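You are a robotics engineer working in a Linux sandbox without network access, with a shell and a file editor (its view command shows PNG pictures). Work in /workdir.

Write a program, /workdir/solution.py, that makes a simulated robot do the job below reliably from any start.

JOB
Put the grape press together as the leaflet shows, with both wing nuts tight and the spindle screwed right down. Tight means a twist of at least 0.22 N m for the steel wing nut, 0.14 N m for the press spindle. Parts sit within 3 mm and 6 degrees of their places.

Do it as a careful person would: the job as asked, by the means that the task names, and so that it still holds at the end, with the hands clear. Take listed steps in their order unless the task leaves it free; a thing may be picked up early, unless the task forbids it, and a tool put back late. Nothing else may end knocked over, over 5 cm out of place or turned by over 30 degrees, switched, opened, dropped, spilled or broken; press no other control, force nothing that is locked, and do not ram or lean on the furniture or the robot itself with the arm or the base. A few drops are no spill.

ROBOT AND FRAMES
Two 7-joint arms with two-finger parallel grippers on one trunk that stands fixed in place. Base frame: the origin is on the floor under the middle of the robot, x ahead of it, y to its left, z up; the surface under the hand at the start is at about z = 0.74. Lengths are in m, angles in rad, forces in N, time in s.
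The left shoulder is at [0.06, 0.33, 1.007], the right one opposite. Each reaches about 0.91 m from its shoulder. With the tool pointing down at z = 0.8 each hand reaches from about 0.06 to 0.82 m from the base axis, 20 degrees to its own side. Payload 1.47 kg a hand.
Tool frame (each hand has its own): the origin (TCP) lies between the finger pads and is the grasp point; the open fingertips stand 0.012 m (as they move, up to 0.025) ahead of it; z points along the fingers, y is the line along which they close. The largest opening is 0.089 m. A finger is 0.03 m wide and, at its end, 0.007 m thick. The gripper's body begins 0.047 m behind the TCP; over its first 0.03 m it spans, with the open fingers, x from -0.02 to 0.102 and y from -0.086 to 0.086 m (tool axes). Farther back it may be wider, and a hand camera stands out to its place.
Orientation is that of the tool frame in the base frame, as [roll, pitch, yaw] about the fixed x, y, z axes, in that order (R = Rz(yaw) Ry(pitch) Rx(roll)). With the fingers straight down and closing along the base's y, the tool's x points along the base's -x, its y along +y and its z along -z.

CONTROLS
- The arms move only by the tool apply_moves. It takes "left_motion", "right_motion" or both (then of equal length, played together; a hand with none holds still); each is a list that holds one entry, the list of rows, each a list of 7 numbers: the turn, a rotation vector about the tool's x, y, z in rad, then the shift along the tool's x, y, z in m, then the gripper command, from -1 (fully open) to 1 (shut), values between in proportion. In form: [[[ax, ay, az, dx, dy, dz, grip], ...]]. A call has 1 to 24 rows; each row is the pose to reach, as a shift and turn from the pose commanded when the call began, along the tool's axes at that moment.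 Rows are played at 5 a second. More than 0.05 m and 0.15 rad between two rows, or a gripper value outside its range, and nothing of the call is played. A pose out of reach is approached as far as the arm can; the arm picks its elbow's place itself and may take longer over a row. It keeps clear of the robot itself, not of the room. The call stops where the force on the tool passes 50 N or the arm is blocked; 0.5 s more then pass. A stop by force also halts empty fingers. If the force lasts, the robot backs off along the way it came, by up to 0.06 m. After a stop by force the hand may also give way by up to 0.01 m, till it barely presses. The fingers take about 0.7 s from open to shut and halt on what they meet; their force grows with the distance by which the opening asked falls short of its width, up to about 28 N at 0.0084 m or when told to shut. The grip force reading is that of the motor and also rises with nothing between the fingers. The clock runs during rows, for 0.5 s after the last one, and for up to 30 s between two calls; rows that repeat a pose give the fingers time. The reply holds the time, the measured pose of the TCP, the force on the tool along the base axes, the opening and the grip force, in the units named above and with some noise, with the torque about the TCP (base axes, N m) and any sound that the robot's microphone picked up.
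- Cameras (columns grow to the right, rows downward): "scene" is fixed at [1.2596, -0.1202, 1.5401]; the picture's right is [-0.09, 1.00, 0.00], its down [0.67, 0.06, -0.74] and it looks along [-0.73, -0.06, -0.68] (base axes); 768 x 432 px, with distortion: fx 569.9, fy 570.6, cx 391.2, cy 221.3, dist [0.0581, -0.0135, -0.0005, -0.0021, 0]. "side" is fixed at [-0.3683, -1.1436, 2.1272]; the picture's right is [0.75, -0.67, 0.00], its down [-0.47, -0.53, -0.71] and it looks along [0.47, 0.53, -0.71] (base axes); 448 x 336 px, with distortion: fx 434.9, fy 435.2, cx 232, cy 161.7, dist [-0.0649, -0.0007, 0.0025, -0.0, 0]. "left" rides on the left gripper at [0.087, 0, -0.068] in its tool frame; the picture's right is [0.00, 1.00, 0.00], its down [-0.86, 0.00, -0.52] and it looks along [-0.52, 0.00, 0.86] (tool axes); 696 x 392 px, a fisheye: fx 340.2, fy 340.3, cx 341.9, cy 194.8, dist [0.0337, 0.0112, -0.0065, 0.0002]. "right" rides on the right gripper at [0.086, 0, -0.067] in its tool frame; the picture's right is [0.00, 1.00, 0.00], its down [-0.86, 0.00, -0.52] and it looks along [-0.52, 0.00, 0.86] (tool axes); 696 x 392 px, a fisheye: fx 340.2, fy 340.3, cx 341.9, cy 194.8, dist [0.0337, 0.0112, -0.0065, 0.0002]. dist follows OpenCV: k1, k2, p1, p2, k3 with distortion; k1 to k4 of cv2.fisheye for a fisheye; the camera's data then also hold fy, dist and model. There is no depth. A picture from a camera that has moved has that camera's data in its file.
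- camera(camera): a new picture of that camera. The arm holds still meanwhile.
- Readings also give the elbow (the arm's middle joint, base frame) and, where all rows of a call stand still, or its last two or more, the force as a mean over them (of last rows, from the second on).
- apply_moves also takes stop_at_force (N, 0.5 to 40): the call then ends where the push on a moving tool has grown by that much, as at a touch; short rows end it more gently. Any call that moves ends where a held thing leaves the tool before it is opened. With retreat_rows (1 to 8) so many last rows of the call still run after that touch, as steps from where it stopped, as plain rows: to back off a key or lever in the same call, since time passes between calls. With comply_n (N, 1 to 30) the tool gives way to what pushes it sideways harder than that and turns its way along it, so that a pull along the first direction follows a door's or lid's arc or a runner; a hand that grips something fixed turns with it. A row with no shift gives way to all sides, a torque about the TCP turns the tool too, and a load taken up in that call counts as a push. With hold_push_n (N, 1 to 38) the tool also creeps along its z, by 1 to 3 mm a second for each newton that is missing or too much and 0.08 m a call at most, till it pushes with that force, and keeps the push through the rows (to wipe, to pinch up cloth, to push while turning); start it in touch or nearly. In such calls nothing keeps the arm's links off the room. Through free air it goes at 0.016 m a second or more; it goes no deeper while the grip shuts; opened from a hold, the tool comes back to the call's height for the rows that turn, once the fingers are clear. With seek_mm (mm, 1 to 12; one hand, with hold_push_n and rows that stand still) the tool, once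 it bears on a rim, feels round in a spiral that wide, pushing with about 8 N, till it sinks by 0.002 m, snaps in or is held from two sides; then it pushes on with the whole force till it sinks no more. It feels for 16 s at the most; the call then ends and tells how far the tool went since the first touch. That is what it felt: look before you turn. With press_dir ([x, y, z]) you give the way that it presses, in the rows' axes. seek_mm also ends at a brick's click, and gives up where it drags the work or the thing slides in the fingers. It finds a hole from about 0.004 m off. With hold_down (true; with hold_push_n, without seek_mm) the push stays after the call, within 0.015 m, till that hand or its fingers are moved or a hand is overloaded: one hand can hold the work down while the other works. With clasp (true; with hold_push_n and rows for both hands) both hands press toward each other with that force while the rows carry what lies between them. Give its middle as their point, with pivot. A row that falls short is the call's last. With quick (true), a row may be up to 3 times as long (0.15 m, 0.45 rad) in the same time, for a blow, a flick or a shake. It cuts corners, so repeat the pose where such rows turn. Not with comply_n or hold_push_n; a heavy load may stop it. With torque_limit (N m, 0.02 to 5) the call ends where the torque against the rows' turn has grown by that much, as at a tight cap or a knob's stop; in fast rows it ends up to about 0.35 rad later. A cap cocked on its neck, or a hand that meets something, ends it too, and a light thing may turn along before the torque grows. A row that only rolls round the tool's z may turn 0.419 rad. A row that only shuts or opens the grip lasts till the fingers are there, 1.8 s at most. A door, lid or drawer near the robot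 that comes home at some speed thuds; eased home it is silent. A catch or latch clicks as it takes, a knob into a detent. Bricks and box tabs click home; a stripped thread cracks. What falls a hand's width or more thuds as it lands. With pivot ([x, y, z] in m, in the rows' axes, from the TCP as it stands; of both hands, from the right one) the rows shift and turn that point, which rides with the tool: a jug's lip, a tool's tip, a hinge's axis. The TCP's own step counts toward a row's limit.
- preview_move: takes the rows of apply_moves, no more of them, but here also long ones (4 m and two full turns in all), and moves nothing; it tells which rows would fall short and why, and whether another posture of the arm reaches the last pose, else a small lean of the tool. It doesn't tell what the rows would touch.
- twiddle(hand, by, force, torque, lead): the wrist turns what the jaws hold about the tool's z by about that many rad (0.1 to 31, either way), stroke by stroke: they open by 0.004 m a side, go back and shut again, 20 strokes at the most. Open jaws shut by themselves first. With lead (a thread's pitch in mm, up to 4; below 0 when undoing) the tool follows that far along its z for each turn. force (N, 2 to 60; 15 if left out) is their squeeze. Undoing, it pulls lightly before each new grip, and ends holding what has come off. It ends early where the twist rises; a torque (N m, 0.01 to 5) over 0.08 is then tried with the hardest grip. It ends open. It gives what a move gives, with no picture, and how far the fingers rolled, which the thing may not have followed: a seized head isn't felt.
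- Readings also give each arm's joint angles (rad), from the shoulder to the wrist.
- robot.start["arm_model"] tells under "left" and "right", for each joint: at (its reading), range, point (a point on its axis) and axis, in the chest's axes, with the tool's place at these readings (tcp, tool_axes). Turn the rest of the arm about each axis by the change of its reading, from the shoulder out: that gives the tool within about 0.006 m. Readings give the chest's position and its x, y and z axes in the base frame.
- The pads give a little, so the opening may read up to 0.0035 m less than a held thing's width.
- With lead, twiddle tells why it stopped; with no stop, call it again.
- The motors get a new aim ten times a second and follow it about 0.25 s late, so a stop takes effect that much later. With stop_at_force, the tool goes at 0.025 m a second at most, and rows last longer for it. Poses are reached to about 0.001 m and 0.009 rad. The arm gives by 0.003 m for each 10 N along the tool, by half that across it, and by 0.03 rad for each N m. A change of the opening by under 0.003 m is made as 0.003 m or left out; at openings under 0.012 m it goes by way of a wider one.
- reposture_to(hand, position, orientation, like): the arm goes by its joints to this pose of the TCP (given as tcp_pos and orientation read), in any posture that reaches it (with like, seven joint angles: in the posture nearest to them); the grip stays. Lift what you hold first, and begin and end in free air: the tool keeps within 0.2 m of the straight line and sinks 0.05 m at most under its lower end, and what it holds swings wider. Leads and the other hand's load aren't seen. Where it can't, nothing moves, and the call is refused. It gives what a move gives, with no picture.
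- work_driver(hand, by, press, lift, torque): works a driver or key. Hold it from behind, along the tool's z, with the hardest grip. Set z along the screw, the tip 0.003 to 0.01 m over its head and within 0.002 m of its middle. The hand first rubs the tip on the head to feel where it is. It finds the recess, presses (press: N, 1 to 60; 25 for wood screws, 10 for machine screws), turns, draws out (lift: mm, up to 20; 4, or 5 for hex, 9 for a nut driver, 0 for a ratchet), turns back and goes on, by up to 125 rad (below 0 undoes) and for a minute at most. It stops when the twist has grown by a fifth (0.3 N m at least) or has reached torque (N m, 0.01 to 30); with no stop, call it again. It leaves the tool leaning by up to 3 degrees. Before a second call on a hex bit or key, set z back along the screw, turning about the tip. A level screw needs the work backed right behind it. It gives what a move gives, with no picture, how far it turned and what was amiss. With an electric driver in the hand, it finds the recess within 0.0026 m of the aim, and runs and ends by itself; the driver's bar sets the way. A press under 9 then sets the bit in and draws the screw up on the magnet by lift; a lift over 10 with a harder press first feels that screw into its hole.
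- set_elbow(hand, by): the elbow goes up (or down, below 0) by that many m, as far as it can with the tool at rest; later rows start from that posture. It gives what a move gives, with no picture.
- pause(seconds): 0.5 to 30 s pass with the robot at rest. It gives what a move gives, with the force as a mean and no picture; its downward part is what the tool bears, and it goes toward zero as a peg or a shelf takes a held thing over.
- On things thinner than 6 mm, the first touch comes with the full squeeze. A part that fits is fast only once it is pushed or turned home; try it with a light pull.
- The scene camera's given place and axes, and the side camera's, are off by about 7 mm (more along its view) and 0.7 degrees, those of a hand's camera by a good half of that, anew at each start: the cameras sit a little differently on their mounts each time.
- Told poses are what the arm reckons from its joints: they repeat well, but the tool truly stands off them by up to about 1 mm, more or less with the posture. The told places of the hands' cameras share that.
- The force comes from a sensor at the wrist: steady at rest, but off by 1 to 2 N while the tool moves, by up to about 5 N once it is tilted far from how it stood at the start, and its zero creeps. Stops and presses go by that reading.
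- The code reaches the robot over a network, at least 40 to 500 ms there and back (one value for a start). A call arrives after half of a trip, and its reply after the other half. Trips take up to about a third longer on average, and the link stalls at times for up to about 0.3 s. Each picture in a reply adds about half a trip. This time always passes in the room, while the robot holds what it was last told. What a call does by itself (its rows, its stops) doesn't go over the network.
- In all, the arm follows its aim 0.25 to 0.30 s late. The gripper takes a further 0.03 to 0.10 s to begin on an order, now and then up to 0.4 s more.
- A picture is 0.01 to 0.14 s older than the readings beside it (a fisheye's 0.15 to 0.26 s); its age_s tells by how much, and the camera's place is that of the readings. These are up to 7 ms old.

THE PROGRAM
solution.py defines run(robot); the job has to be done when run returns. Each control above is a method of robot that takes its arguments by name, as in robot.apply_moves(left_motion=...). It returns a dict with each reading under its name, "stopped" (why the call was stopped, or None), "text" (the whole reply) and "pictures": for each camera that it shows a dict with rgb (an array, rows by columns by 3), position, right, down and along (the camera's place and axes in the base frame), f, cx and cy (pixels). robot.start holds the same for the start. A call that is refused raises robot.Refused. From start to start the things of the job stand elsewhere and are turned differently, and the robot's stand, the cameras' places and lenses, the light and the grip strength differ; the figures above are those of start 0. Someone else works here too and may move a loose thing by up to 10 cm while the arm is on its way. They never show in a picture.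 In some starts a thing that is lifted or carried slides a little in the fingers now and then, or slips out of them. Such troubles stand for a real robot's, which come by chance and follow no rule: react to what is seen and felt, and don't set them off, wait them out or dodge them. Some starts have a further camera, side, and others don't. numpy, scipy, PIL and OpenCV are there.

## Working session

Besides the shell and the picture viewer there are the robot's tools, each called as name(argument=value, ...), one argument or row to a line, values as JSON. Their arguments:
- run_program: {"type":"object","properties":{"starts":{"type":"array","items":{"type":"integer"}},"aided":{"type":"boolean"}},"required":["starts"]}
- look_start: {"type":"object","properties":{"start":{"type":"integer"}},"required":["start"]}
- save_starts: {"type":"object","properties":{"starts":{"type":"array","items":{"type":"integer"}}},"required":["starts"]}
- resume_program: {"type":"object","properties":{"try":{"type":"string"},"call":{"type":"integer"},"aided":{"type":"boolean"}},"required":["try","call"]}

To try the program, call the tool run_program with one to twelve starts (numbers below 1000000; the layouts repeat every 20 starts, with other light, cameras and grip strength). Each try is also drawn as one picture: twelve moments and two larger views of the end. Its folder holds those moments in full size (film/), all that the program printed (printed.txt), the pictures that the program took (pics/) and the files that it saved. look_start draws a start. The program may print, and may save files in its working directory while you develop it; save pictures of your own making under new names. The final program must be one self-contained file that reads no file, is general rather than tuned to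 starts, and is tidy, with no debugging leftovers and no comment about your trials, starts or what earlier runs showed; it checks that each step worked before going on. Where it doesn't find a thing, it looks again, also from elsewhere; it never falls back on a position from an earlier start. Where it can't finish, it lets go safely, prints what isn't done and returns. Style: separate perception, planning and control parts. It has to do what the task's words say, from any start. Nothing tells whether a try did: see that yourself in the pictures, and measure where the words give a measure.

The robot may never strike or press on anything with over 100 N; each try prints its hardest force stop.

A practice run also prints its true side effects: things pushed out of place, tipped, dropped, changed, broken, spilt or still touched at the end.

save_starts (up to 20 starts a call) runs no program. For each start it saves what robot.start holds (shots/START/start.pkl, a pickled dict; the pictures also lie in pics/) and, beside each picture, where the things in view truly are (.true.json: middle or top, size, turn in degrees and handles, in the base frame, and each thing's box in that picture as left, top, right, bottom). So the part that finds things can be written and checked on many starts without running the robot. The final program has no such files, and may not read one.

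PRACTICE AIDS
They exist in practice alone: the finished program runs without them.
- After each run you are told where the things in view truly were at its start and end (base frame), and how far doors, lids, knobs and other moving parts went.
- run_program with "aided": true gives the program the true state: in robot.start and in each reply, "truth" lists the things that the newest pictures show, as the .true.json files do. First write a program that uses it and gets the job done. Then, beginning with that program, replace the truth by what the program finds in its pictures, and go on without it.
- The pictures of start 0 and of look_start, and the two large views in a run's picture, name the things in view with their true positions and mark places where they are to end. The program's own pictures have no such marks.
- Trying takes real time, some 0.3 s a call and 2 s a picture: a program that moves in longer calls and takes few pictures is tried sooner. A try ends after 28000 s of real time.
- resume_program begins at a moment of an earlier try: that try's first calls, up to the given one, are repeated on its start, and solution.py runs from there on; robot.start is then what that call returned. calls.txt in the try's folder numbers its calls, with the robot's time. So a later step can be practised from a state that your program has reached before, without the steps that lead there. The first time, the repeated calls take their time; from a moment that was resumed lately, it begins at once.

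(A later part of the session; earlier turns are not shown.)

```bash
cd /workdir && ls && wc -l src/* && cat build.py && cat src/p0_head.py src/p1_geometry.py
```

```text
ba.py
build.py
dev.py
devtail.py
e1.py
e2.py
e3.py
e4.py
e5.py
e6.py
e7.py
e8.py
explore_lib.py
fake.py
last.sh
lib.py
pics
r6.py
runs
s0.py
shots
solution.py
src
start0
t1.py
t10.py
t11.py
t12.py
t13.py
t14.py
t15.py
t16.py
t17.py
t18.py
t19.py
t2.py
t20.py
t21.py
t22.py
t23.py
t24.py
t3.py
t4.py
t5.py
t6.py
t7.py
t8.py
t9.py
v
   12 src/p0_head.py
  231 src/p1_geometry.py
  273 src/p2_models.py
  150 src/p3a_views.py
  160 src/p3b_search.py
   91 src/p3c_scene.py
  218 src/p3d_finder.py
   86 src/p4a_kinematics.py
  262 src/p4b_planner.py
   77 src/p5a_arm.py
   90 src/p5b_handling.py
 1650 total
"""build.py: final; build.py [run:call] files...: dev build"""
import glob,sys,pickle
s=''.join(open(f).read() for f in sorted(glob.glob('src/p*.py')))
args=sys.argv[1:]
if args:
    s+=open('devtail.py').read()
    if ':' in args[0]:
        run,call=args.pop(0).split(':'); f=open(glob.glob(f'runs/{run}*/states.pkl')[0],'rb'); st=[]
        while True:
            try: st.append(pickle.load(f))
            except EOFError: break
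        print('states at',[x['call'] for x in st]); x=st[-1] if call=='' else [x for x in st if x['call']==int(call)][-1]
        print('resume at call',x['call']); s+='STATE = %r\n'%x
    s+='\n'+''.join(open(f).read() for f in args)
open('solution.py','w').write(s); print(len(s.splitlines()),'lines')
"""Assembles the grape press in the leaflet's order: plate, staves, hoop, collars, yoke, wing nuts, spindle.

The file has five parts: geometry, models of the things, perception, planning and control; the job's steps come last.
"""
import itertools
import math

import cv2
import numpy as np
from scipy.optimize import least_squares
from scipy.spatial import cKDTree
from scipy.spatial.transform import Rotation


# ======================================================================================================================
# Geometry: poses and simple solids
# ======================================================================================================================

X, Y, Z = np.eye(3)
CORNERS = np.array(list(itertools.product((0, 1), repeat=3)))


def turned(vector):
    return Rotation.from_rotvec(vector).as_matrix()


def rotation_vector(matrix):
    return Rotation.from_matrix(matrix[:3, :3]).as_rotvec()


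def pose(position=(0, 0, 0), rotation=None):
    result = np.eye(4)
    result[:3, 3] = position
    if rotation is not None:
        result[:3, :3] = rotation
    return result


def shift(x=0.0, y=0.0, z=0.0):
    return pose((x, y, z))


def turn(axis, angle):
    return pose(rotation=turned(axis * angle))


def inverse(frame):
    return pose(-frame[:3, 3] @ frame[:3, :3], frame[:3, :3].T)


def carry(frame, points):
    return np.asarray(points, float) @ frame[:3, :3].T + frame[:3, 3]


def yaw_of(frame):
    return math.atan2(frame[1, 0], frame[0, 0])


def wrap(angle, period=2 * math.pi):
    return (angle + period / 2) % period - period / 2


def unit(vectors):
    return vectors / (np.linalg.norm(vectors, axis=-1, keepdims=True) + 1e-12)


def apart(first, second):
    """Level distance between two poses."""
    return float(np.linalg.norm(first[:2, 3] - second[:2, 3]))


def between(start, end, stride=0.04, twist=0.13):
    """Poses along the straight way from start (left out) to end."""
    offset, rotation = end[:3, 3] - start[:3, 3], rotation_vector(inverse(start) @ end)
    count = max(1, math.ceil(max(np.linalg.norm(offset) / stride, np.linalg.norm(rotation) / twist)))
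    return [pose(start[:3, 3] + offset * share, start[:3, :3] @ turned(rotation * share))
            for share in np.arange(1, count + 1) / count]


def few(items, count):
    """So many of the items, evenly picked."""
    return items[np.linspace(0, len(items) - 1, count).round().astype(int)]


def spaced(start, end, step):
    """Points spread along a line, and its direction at each."""
    count = max(1, round(float(np.linalg.norm(end - start)) / step))
    share = (np.arange(count)[:, None] + 0.5) / count
    return start + share * (end - start), np.tile(unit(end - start), (count, 1))


class Solid:
    """A convex outline drawn out along z from low to high, perhaps with a bore, placed by a frame.

    lines names the edges that show in pictures: t(op), b(ottom), s(ide), and the bore's top h(ole) and f(oot).
    """

    def __init__(self, low, high, frame, lines):
        self.low, self.high, self.lines = low, high, lines
        self.frame = np.eye(4) if frame is None else frame
        self.back = inverse(self.frame)

    def placed(self, frame, lines=None):
        other = object.__new__(type(self))
        other.__dict__.update(self.__dict__)
        Solid.__init__(other, self.low, self.high, frame @ self.frame, self.lines if lines is None else lines)
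        return other

    def distance(self, points):
        """Signed distance of points from the surface."""
        local = carry(self.back, points)
        side = self.level_distance(local[..., :2])
        end = np.maximum(self.low - local[..., 2], local[..., 2] - self.high)
        return np.hypot(np.maximum(side, 0), np.maximum(end, 0)) + np.minimum(np.maximum(side, end), 0)

    def hides(self, points, eye):
        """Which of the points the solid hides from the eye."""
        start = carry(self.back, points)
        way = carry(self.back, eye) - start
        way[np.abs(way) < 1e-9] = 1e-9
        ends = (np.array([self.low, self.high]) - start[:, 2:]) / way[:, 2:]
        enter, leave = self.level_span(start[:, :2], way[:, :2], False)
        enter = np.maximum(np.maximum(enter, ends.min(1)), 0)
        leave = np.minimum(np.minimum(leave, ends.max(1)), 1)
        hidden = leave > enter
        if self.bore:
            bore_enter, bore_leave = self.level_span(start[:, :2], way[:, :2], True)
            hidden &= (bore_enter > enter) | (bore_leave < leave)
        return hidden

    def skin(self, step):
        """Points spread over the side and both ends."""
        rim = self.rim(False, step)[0]
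        if isinstance(self, Prism):
            rim = np.r_[rim, self.corners]
        middle = rim.mean(0)
        inner = self.rim(True, step)[0] if self.bore else middle[None]
        across = float(np.linalg.norm(rim - inner[0], axis=1).min())
        share = np.linalg.norm(inner - middle, axis=1).mean() / np.linalg.norm(rim - middle, axis=1).mean()
        face = np.concatenate([middle + (rim - middle) * scale for scale in np.linspace(share, 1, 2 + int(across / step / 1.5))])
        heights = np.linspace(self.low, self.high, 2 + int((self.high - self.low) / step))
        return carry(self.frame, np.concatenate([rim + Z * height for height in heights[1:-1]]
                                                + [face + Z * self.low, face + Z * self.high]))

    def edges(self, eye, step):
        """Points on the edges that face the eye, their directions, and a way from each into the solid."""
        eye = carry(self.back, eye)
        found = [(np.zeros((0, 3)),) * 3]
        for letter, inner, height, up in (("t", False, self.high, 1), ("b", False, self.low, -1),
                                          ("h", True, self.high, 1), ("f", True, self.low, -1)):
            if letter in self.lines and (self.bore or not inner):
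                points, along = self.rim(inner, step)
                points = points + Z * height
                outward = np.cross(along, Z) * (-1 if inner else 1)
                seen = (np.sum((eye - points) * outward, 1) > 0) | ((eye[2] - height) * up > 0)
                found.append((points[seen], along[seen], -outward[seen] - Z * up))
        if "s" in self.lines:
            for foot, inward in self.uprights(eye):
                points, along = spaced(foot + Z * self.low, foot + Z * self.high, step)
                found.append((points, along, np.tile(inward, (len(points), 1))))
        points, along, inward = (np.concatenate(part) for part in zip(*found))
        return carry(self.frame, points), along @ self.back[:3, :3], inward @ self.back[:3, :3]


class Cylinder(Solid):
    def __init__(self, radius, low, high, frame=None, bore=0.0, lines="tbsh"):
        super().__init__(low, high, frame, lines)
        self.radius, self.bore = radius, bore

    def level_distance(self, points):
        radius = np.linalg.norm(points, axis=-1)
        return np.maximum(radius - self.radius, self.bore - radius) if self.bore else radius - self.radius

    def level_span(self, start, way, inner):
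        square, mixed = np.sum(way * way, 1), np.sum(start * way, 1)
        root = mixed ** 2 - square * (np.sum(start * start, 1) - (self.bore if inner else self.radius) ** 2)
        half = np.where(root > 0, np.sqrt(np.abs(root)) / square, -1e9)
        return -mixed / square - half, -mixed / square + half

    def rim(self, inner, step):
        radius = self.bore if inner else self.radius
        angles = np.linspace(0, 2 * math.pi, max(12, round(2 * math.pi * radius / step)), endpoint=False)
        outward = np.stack([np.cos(angles), np.sin(angles), 0 * angles], 1)
        return outward * radius, np.cross(Z, outward)

    def uprights(self, eye):
        distance = math.hypot(eye[0], eye[1])
        if distance <= self.radius:
            return []
        angles = math.atan2(eye[1], eye[0]) + np.array([1, -1]) * math.acos(self.radius / distance)
        return [(way * self.radius, -way) for way in np.stack([np.cos(angles), np.sin(angles), [0, 0]], 1)]


class Prism(Solid):
    """Its corners run anticlockwise; a bore is the same outline, scaled by that factor."""

    def __init__(self, corners, low, high, frame=None, bore=0.0, lines="tbsh"):
        super().__init__(low, high, frame, lines)
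        self.corners, self.bore = np.c_[np.array(corners, float), np.zeros(len(corners))], bore
        self.normals = unit(np.cross(np.roll(self.corners, -1, 0) - self.corners, Z))[:, :2]
        self.offsets = np.sum(self.normals * self.corners[:, :2], 1)
        self.radius = float(np.linalg.norm(self.corners, axis=1).max())

    def level_distance(self, points):
        along = points @ self.normals.T
        outer = (along - self.offsets).max(-1)
        return np.maximum(outer, -(along - self.offsets * self.bore).max(-1)) if self.bore else outer

    def level_span(self, start, way, inner):
        rate = way @ self.normals.T
        rate[np.abs(rate) < 1e-12] = 1e-12
        meets = (self.offsets * (self.bore if inner else 1) - start @ self.normals.T) / rate
        return np.where(rate < 0, meets, -1e9).max(1), np.where(rate > 0, meets, 1e9).min(1)

    def rim(self, inner, step):
        corners = self.corners * (self.bore if inner else 1)
        sides = [spaced(a, b, step) for a, b in zip(corners, np.roll(corners, -1, 0))]
        return tuple(np.concatenate(part) for part in zip(*sides))

    def uprights(self, eye):
        facing = self.normals @ eye[:2] > self.offsets
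        inward = -unit(np.c_[self.normals + np.roll(self.normals, 1, 0), np.zeros(len(facing))])
        return [(self.corners[i], inward[i]) for i in np.flatnonzero(facing | np.roll(facing, 1))]


def box(xs, ys, zs, frame=None, lines="tbs"):
    (x0, x1), (y0, y1) = (sorted(span) if np.ndim(span) else (-span, span) for span in (xs, ys))
    return Prism([(x0, y0), (x1, y0), (x1, y1), (x0, y1)], zs[0], zs[1], frame, lines=lines)


def placed(solids, frame, lines=None):
    return [solid.placed(frame, lines) for solid in solids]


def visible_edges(solids, eye, step, screens=()):
    """Points and directions of the solids' edges that neither the solids nor the screens hide from the eye."""
    parts = [solid.edges(eye, step) for solid in solids]
    owner = np.concatenate([np.full(len(part[0]), index) for index, part in enumerate(parts)])
    points, along, inward = (np.concatenate(part) for part in zip(*parts))
    probes, seen = points + 0.0002 * inward, np.ones(len(points), bool)
    for index, solid in enumerate(itertools.chain(solids, screens)):
        seen &= ~solid.hides(probes, eye) | (owner == index)
    return points[seen], along[seen], inward[seen]
```

```bash
cd /workdir && cat src/p2_models.py
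```

```text
# ======================================================================================================================
# Models: the hand, and the things of the job (in metres; each thing stands on z = 0 of its own frame)
# ======================================================================================================================

TABLE = 0.74
UPRIGHT = np.eye(4)
GREY, WARM, RED = range(3)
FULL_OPENING = 0.0888
GAP = 0.0045                # between a pad and a thing, while the hand comes and goes

POST_Y = 0.106
POST_TIP = 0.1725
POST_SHOULDER = 0.11
POCKET_RADIUS = 0.058
POCKET_MOUTH = 0.0487
BASE_FLOOR = 0.03
STAVE_HEIGHT = 0.085
HOOP_SKIRT = 0.013
COLLAR_HEIGHT = 0.03
YOKE_HEIGHT = 0.016
HUB_HEIGHT = 0.022
SLOTS = [shift(x, y, 0.014) for x in (-0.048, 0, 0.048) for y in (-0.03, 0.03)]


def fingertip(opening):
    """How far the fingertips stand ahead of the TCP: the fingers swing on links."""
    return -0.03 + math.sqrt(0.055 ** 2 - (opening / 2 - 0.0089) ** 2)


def hand_boxes(opening, tip):
    """The hand as boxes in the tool's frame, each as its lowest and its highest corner."""
    half = opening / 2
    finger = np.array([((-0.015, half, tip - 0.04), (0.015, half + 0.007, tip)),
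                       ((-0.012, half, tip - 0.04), (0.012, half + 0.013, tip - 0.01)),
                       ((-0.018, half, -0.06), (0.018, half + 0.021, tip - 0.035)),
                       ((-0.012, half, -0.08), (0.012, half + 0.047, tip - 0.062))])
    body = np.array([((-0.02, -0.052, -0.07), (0.02, 0.052, -0.047)),
                     ((-0.039, -0.052, -0.16), (0.039, 0.052, -0.07)),
                     ((-0.054, -0.018, -0.125), (0, 0.018, -0.083)),
                     ((0.03, -0.016, -0.135), (0.09, 0.016, -0.09)),
                     ((0.074, -0.016, -0.105), (0.112, 0.016, -0.06)),
                     ((-0.046, -0.046, -0.29), (0.046, 0.046, -0.16))])
    return np.concatenate([finger, np.sort(finger * (1, -1, 1), 1), body])


def finger_screens(opening):
    """What the fingers hide from the hand's own camera, with a margin."""
    boxes = hand_boxes(opening, fingertip(opening))[:9] + np.array([[-0.001], [0.001]])
    return [box(*corners.T) for corners in boxes]


class Grip:
    """A way to hold a thing: the tool's pose in the thing's frame.

    The pads close along closing on the point, which lies bite behind the fingertips and aside from their middle.
    The fingers point along toward, swung by lean about the closing line, away from the camera's side.
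    cant is how the thing is to be tipped when this grip stands it on the table, to keep the pads off the top.
    """

    def __init__(self, point, closing, toward, width, bite, lean=0.0, aside=0.0, cost=0.0, cant=None, gap=GAP):
        axes = np.c_[np.cross(closing, toward), closing, toward] @ turned(-Y * lean)
        self.tool = pose(point, axes) @ shift(-aside, 0, bite - fingertip(width))
        self.width, self.cost, self.opening = width, cost, width + 2 * gap
        self.cant = np.eye(4) if cant is None else cant


class Kind:
    """A sort of thing: its solids and hue, the turns that leave it alike, its grips, and the ways it rests on a table.

    shanks are round stretches that can be gripped from any side, each as its height and its width.
    """

    def __init__(self, name, solids, hue, symmetry=1, grips=(), rests=(UPRIGHT,), step=0.004, reversible=False, shanks=()):
        self.name, self.solids, self.hue, self.step, self.reversible = name, solids, hue, step, reversible
        self.symmetry, self.grips, self.rests, self.shanks = symmetry, list(grips), list(rests), shanks
        points = np.concatenate([solid.skin(step) for solid in solids])
        self.skin = points[np.unique(np.round(points / (0.7 * step)), axis=0, return_index=True)[1]]
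        self.bounds = np.array([points.min(0), points.max(0)])
        self.middle = self.bounds.mean(0)
        self.radius = float(np.linalg.norm(points - self.middle, axis=1).max())
        self.girth = float(np.linalg.norm((points - self.middle)[:, :2], axis=1).max())
        self.turns = [turn(Z, 2 * math.pi * index / symmetry) for index in range(symmetry)]
        if reversible:
            self.turns += [like @ pose(2 * self.middle) @ turn(X, math.pi) for like in self.turns]
        self.core = few(self.skin + 0.002 * unit(self.middle - self.skin), 30)
        self.sketches = {}

    def sketch(self, eye):
        """Some points on the edges that show from about this eye, and their directions."""
        key = tuple(np.round(5 * unit(eye - self.middle)))
        if key not in self.sketches:
            points, along, _ = visible_edges(self.solids, self.middle + 0.3 * unit(np.array(key)), self.step * 0.75)
            self.sketches[key] = few(points, 40 + int(400 * self.radius)), few(along, 40 + int(400 * self.radius))
        return self.sketches[key]

    def shank_grips(self, frame):
        """Grips from above on the shanks of a thing that lies in this pose."""
        up, grips = frame[2, :3], []
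        for rank, (height, width) in enumerate(self.shanks if abs(up[2]) < 0.7 else ()):
            bite = min(0.005, carry(frame, Z * height)[2] - TABLE - 0.0015)
            grips += [Grip(Z * height, side * unit(np.cross(Z, up)), -up, width, bite - 0.006 * abs(lean), lean, 0.025 * lean, rank + 2 * abs(lean))
                      for side in (1, -1) for lean in (0.0, -0.35, 0.35) if bite > 0.002]
        return grips

    def resting_turns(self, step, rests=None):
        """Rotations, about so many radians apart, in which the thing rests on a table."""
        spans = [(rest, 2 * math.pi / (self.symmetry if rest[2, 2] > 0.9 else 1 + self.reversible)) for rest in rests or self.rests]
        return [turned(Z * yaw) @ rest[:3, :3] for rest, span in spans
                for yaw in np.linspace(0, span, math.ceil(span / step - 1e-6), endpoint=False)]

    def all_turns(self, arc):
        """Rotations that leave no point of the thing farther than about arc from the next one."""
        step, span = min(arc / self.radius, 0.5), 2 * math.pi / self.symmetry
        spins = np.linspace(0, span, math.ceil(span / max(min(arc / self.girth, 0.5), 0.27)), endpoint=False)
        return [turned(Z * yaw) @ turned(X * tilt) @ turned(Z * spin)
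                for tilt in np.arange(0, math.pi / (1 + self.reversible) + step / 2, step)
                for yaw in np.linspace(0, 2 * math.pi, 1 + int(2 * math.pi * abs(math.sin(tilt)) / step), endpoint=False) for spin in spins]


def lying(height):
    return shift(z=height) @ turn(X, math.pi / 2)


def twelve_sides(apothem):
    angles = np.arange(12) * math.pi / 6
    return np.c_[np.cos(angles), np.sin(angles)] * apothem / math.cos(math.pi / 12)


def base_solids():
    """The base's x points away from the spout."""
    solids = [Prism(twelve_sides(outer), BASE_FLOOR, POCKET_MOUTH, bore=inner / outer, lines="th")
              for inner, outer in ((0.0485, 0.0515), (0.0645, 0.0675))]
    wedge = [(0.0545, -0.001), (0.0645, -0.0037), (0.0645, 0.0037), (0.0545, 0.001)]
    solids += [Prism(wedge, BASE_FLOOR, POCKET_MOUTH, turn(Z, index * math.pi / 6), lines="t") for index in range(12)]
    solids += [Cylinder(0.094, BASE_FLOOR, 0.0425, bore=0.0896, lines="thf"), Cylinder(0.094, 0.014, BASE_FLOOR, lines="b"),
               Cylinder(0.08, 0, 0.014, lines=""), box((-0.118, -0.09), 0.011, (0.02, 0.036), lines="t")]
    for side in (1, -1):
        solids += [box(0.014, (side * 0.09, side * 0.12), (0.014, 0.031), lines="t"),
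                   Cylinder(0.0078, 0.031, POST_SHOULDER, shift(y=side * POST_Y), lines="ts"),
                   Cylinder(0.0036, POST_SHOULDER, POST_TIP, shift(y=side * POST_Y), lines="ts")]
    return solids


def yoke_solids():
    solids = [Cylinder(0.0175, 0, HUB_HEIGHT, bore=0.0065)]
    for side in (1, -1):
        solids += [box((side * 0.013, side * 0.098), 0.011, (0, YOKE_HEIGHT), lines="tb"),
                   Cylinder(0.014, 0, YOKE_HEIGHT, shift(side * POST_Y), bore=0.005)]
    return solids


def nut_solids():
    wing = np.array([(8, 2), (21.5, 9.1), (24.4, 14.8), (23.9, 22.6), (18.1, 25.7), (11.1, 21.3), (7.4, 12.6)]) / 1000
    return [Cylinder(0.009, 0, 0.0125, bore=0.0049)] + [
        Prism(wing, -0.002, 0.002, turn(Z, angle) @ turn(X, math.pi / 2), lines="tb") for angle in (0, math.pi)]


def leaflet_solids():
    """A slanted sheet on a card, with its panels' frames, and rings that stand for its drawings."""
    slant = shift(z=0.004) @ turn(Y, -1.05)
    solids = [Prism([(0.004, 0), (0.18, 0), (0.145, 0.245)], -0.19, 0.19, turn(X, math.pi / 2), lines=""),
              box((0, 0.19), 0.21, (0, 0.003), lines=""), box((0, 0.3), 0.21, (-0.003, 0), slant, "t"),
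              box((0.091, 0.18), 0.2, (0.0005, 0.0006), slant, "t")]
    drawings = [*itertools.product((0.125, 0.207), (0.148, 0.048, -0.052, -0.152)), (0.04, 0.15), (0.042, 0.022), (0.045, -0.128)]
    return solids + [Cylinder(0.022, 0.0005, 0.0006, slant @ shift(*spot), bore=0.012, lines="th") for spot in drawings]


def from_above(point, closing, width, bite, leans, cost=0.0):
    return [Grip(point, closing, -Z, width, bite, lean, cost=cost + 2 * abs(lean)) for lean in leans]


def from_side(point, width, bite, leans=(0.0,), closing=X, cost=0.0):
    """Grips from above on a lying thing."""
    return [Grip(point, side * closing, np.cross(closing, Z), width, bite, lean, 0.02 * lean, cost + 2 * abs(lean))
            for lean in leans for side in (1, -1)]


def for_raising(point, width, bite, aside, lean, closing=X, cant=None):
    """Slanted grips on a lying thing, by a corner of the pads, with which it can be turned upright."""
    return [Grip(point, side * closing, np.cross(closing, Z), width, bite, -side * lean, side * aside, 1 - 0.5 * side, cant) for side in (1, -1)]


LEANS = (0.0, -0.2, 0.2, -0.4, 0.4, -0.6)

BASE = Kind("base", base_solids(), RED)
LEAFLET = Kind("leaflet", leaflet_solids(), GREY, step=0.012)
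STAND = Kind("stand", [box(0.03, 0.03, (0, 0.01)), Cylinder(0.016, 0.01, 0.075, bore=0.008, lines="tsh")], WARM, 4)
RACK = Kind("rack", [box(0.076, 0.051, (0, 0.012))] + [
    box(0.068, (side * 0.019, side * 0.041), (0.012, 0.035), lines="t") for side in (1, -1)], WARM, 2, step=0.006)

STAVE_GRIPS = from_above((0, 0, 0.079), Y, 0.01, 0.007, LEANS) + from_above((0, 0, 0.079), X, 0.024, 0.007, LEANS, 2.0)
STAVE = Kind("stave", [box(0.012, 0.005, (0, STAVE_HEIGHT))], WARM, 2,
             STAVE_GRIPS + for_raising((0, 0, 0.07), 0.024, 0.002, -0.0125, 0.8) + for_raising((0, 0, 0.07), 0.01, 0.006, -0.009, 0.8, Y)
             + from_side((0, 0, 0.0425), 0.024, 0.0035, cost=1.0) + from_side((0, 0, 0.068), 0.024, 0.0035, cost=1.5)
             + from_side((0, 0, 0.0425), 0.01, 0.005, closing=Y, cost=1.0),
             [UPRIGHT, lying(0.005), lying(0.012) @ turn(Z, math.pi / 2)], reversible=True)
FULL_RACK = Kind("rack of staves", RACK.solids + [solid for slot in SLOTS for solid in placed(STAVE.solids, slot)], WARM, 2)

PLATE_GRIPS = from_above((0, 0, 0.054), Y, 0.023, 0.012, LEANS)
PLATE = Kind("plate", [Cylinder(0.047, 0, 0.012), Cylinder(0.0215, 0.012, 0.016, lines="t"),
                       Cylinder(0.0115, 0.016, 0.066, lines="ts")], WARM, 24, PLATE_GRIPS)

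HOOP_GRIPS = from_above((0, 0.0625, 0.01), Y, 0.016, 0.0075, (0.0,))
HOOP = Kind("hoop", [Cylinder(0.0705, HOOP_SKIRT, 0.016, bore=0.0558, lines="thf"),
                     Cylinder(0.0705, 0, HOOP_SKIRT, bore=0.067, lines="bs")], GREY, 24, HOOP_GRIPS)

COLLAR_GRIPS = from_above((0, 0, 0.02), Y, 0.022, 0.008, LEANS)
COLLAR = Kind("collar", [Cylinder(0.011, 0, COLLAR_HEIGHT, bore=0.005)], WARM, 24,
              COLLAR_GRIPS + for_raising((0, 0, 0.0235), 0.022, 0.006, -0.009, 0.8) + from_side((0, 0, 0.015), 0.022, 0.005, LEANS[:5], cost=1.0),
              [UPRIGHT, lying(0.011)], reversible=True)

YOKE_GRIPS = [Grip((0, 0, 0.011), Y, -Z, 0.035, 0.007), Grip((0, 0, 0.013), Y, -Z, 0.035, 0.006, cost=1.0, gap=0.0025)]
YOKE = Kind("yoke", yoke_solids(), RED, 2, YOKE_GRIPS)

WING_GRIP = Grip((0, 0, 0.021), Y, -Z, 0.004, 0.003)
NUT = Kind("wing nut", nut_solids(), GREY, 2,
           [WING_GRIP] + from_above((0, 0, 0.018), X, 0.049, 0.004, (0.0, -0.3, 0.3), 1.0)
           + for_raising((0, 0, 0.017), 0.049, 0.0055, -0.0098, 0.8, cant=shift(y=-0.009) @ turn(X, 0.3) @ shift(y=0.009))
           + from_side((0, 0, 0.017), 0.049, 0.005, LEANS[:5]), [UPRIGHT, lying(0.009)], 0.003)

HANDLE_GRIP = Grip((0, 0, 0.09), Y, -Z, 0.014, 0.005)
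SPINDLE_GRIPS = for_raising((0, 0, 0.064), 0.02, 0.008, -0.0102, 0.96)
SPINDLE = Kind("spindle", [Cylinder(0.0042, 0, 0.058, lines="bs"), Cylinder(0.01, 0.058, 0.084, lines="bs"),
                           box(0.026, 0.007, (0.084, 0.097))], GREY, 2,
               SPINDLE_GRIPS + from_side((0, 0, 0.09), 0.052, 0.004, cost=1.5), [lying(0.01)],
               shanks=((0.066, 0.02), (0.04, 0.0084), (0.022, 0.0084)))

SHOVING = Grip((0, 0, 0), Y, -Z, 0.0, 0.0, gap=0.0)


class Thread:
    """How a thing is screwed: by which grip, how far the fingers open to pass it, its pitch, its way down, its last twist."""

    def __init__(self, grip, opening, pitch, travel, twist):
        self.grip, self.opening, self.pitch, self.travel, self.twist = grip, opening, pitch, travel, twist


class Seat:
    """A place in the press, as a pose in the base's frame, and how a thing is put there.

    The thing is brought to drop over its place. On the way it is looked at from rise higher, and may catch up to mouth higher.
    """

    def __init__(self, kind, place, grips, rise, mouth, drop=0.0, thread=None):
        self.kind, self.place, self.grips, self.rise, self.mouth, self.drop, self.thread = kind, place, grips, rise, mouth, drop, thread
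        self.thing, self.done = None, False

    def holds(self, frame, higher=0.0):
        """Whether a thing whose pose in the base's frame is this one sits in the seat, or at most so much higher."""
        for like in self.kind.turns:
            offset = inverse(self.place) @ frame @ like
            x, y, z = carry(offset, self.kind.middle) - self.kind.middle
            if (math.hypot(x, y) < 0.003 and -0.003 < z < 0.003 + higher and offset[2, 2] > math.cos(0.1)
                    and (self.thread or abs(yaw_of(offset)) < 0.14)):
                return True
        return False


def leaflet_steps():
    """The seats of each step; those of one step may be filled in any order. The first six pockets lie away from the spout."""
    pockets = [Seat(STAVE, turn(Z, angle) @ shift(POCKET_RADIUS, 0, BASE_FLOOR) @ turn(Z, math.pi / 2), STAVE_GRIPS, 0.1, 0.019)
               for angle in np.radians(np.arange(-75, 285, 30))]
    posts = [shift(y=side * POST_Y) for side in (1, -1)]
    yoke = POST_SHOULDER + COLLAR_HEIGHT
    stud, hub = Thread(WING_GRIP, 0.06, 0.00125, 0.008, 0.32), Thread(HANDLE_GRIP, 0.064, 0.0025, 0.011, 0.21)
    return [[Seat(PLATE, shift(z=BASE_FLOOR), PLATE_GRIPS, 0.04, 0.019)], pockets[:6], pockets[6:],
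            [Seat(HOOP, shift(z=BASE_FLOOR + STAVE_HEIGHT - HOOP_SKIRT), HOOP_GRIPS, 0.03, 0.006, 0.011)],
            [Seat(COLLAR, post @ shift(z=POST_SHOULDER), COLLAR_GRIPS, 0.078, POST_TIP - POST_SHOULDER) for post in posts],
            [Seat(YOKE, shift(z=yoke) @ turn(Z, math.pi / 2), YOKE_GRIPS, 0.048, POST_TIP - yoke)],
            [Seat(NUT, post @ shift(z=yoke + YOKE_HEIGHT), [WING_GRIP], 0.028, 0.0085, stud.travel, stud) for post in posts],
            [Seat(SPINDLE, shift(z=yoke + HUB_HEIGHT - 0.058), SPINDLE_GRIPS, 0.05, 0.04, 0.021, hub)]]
```

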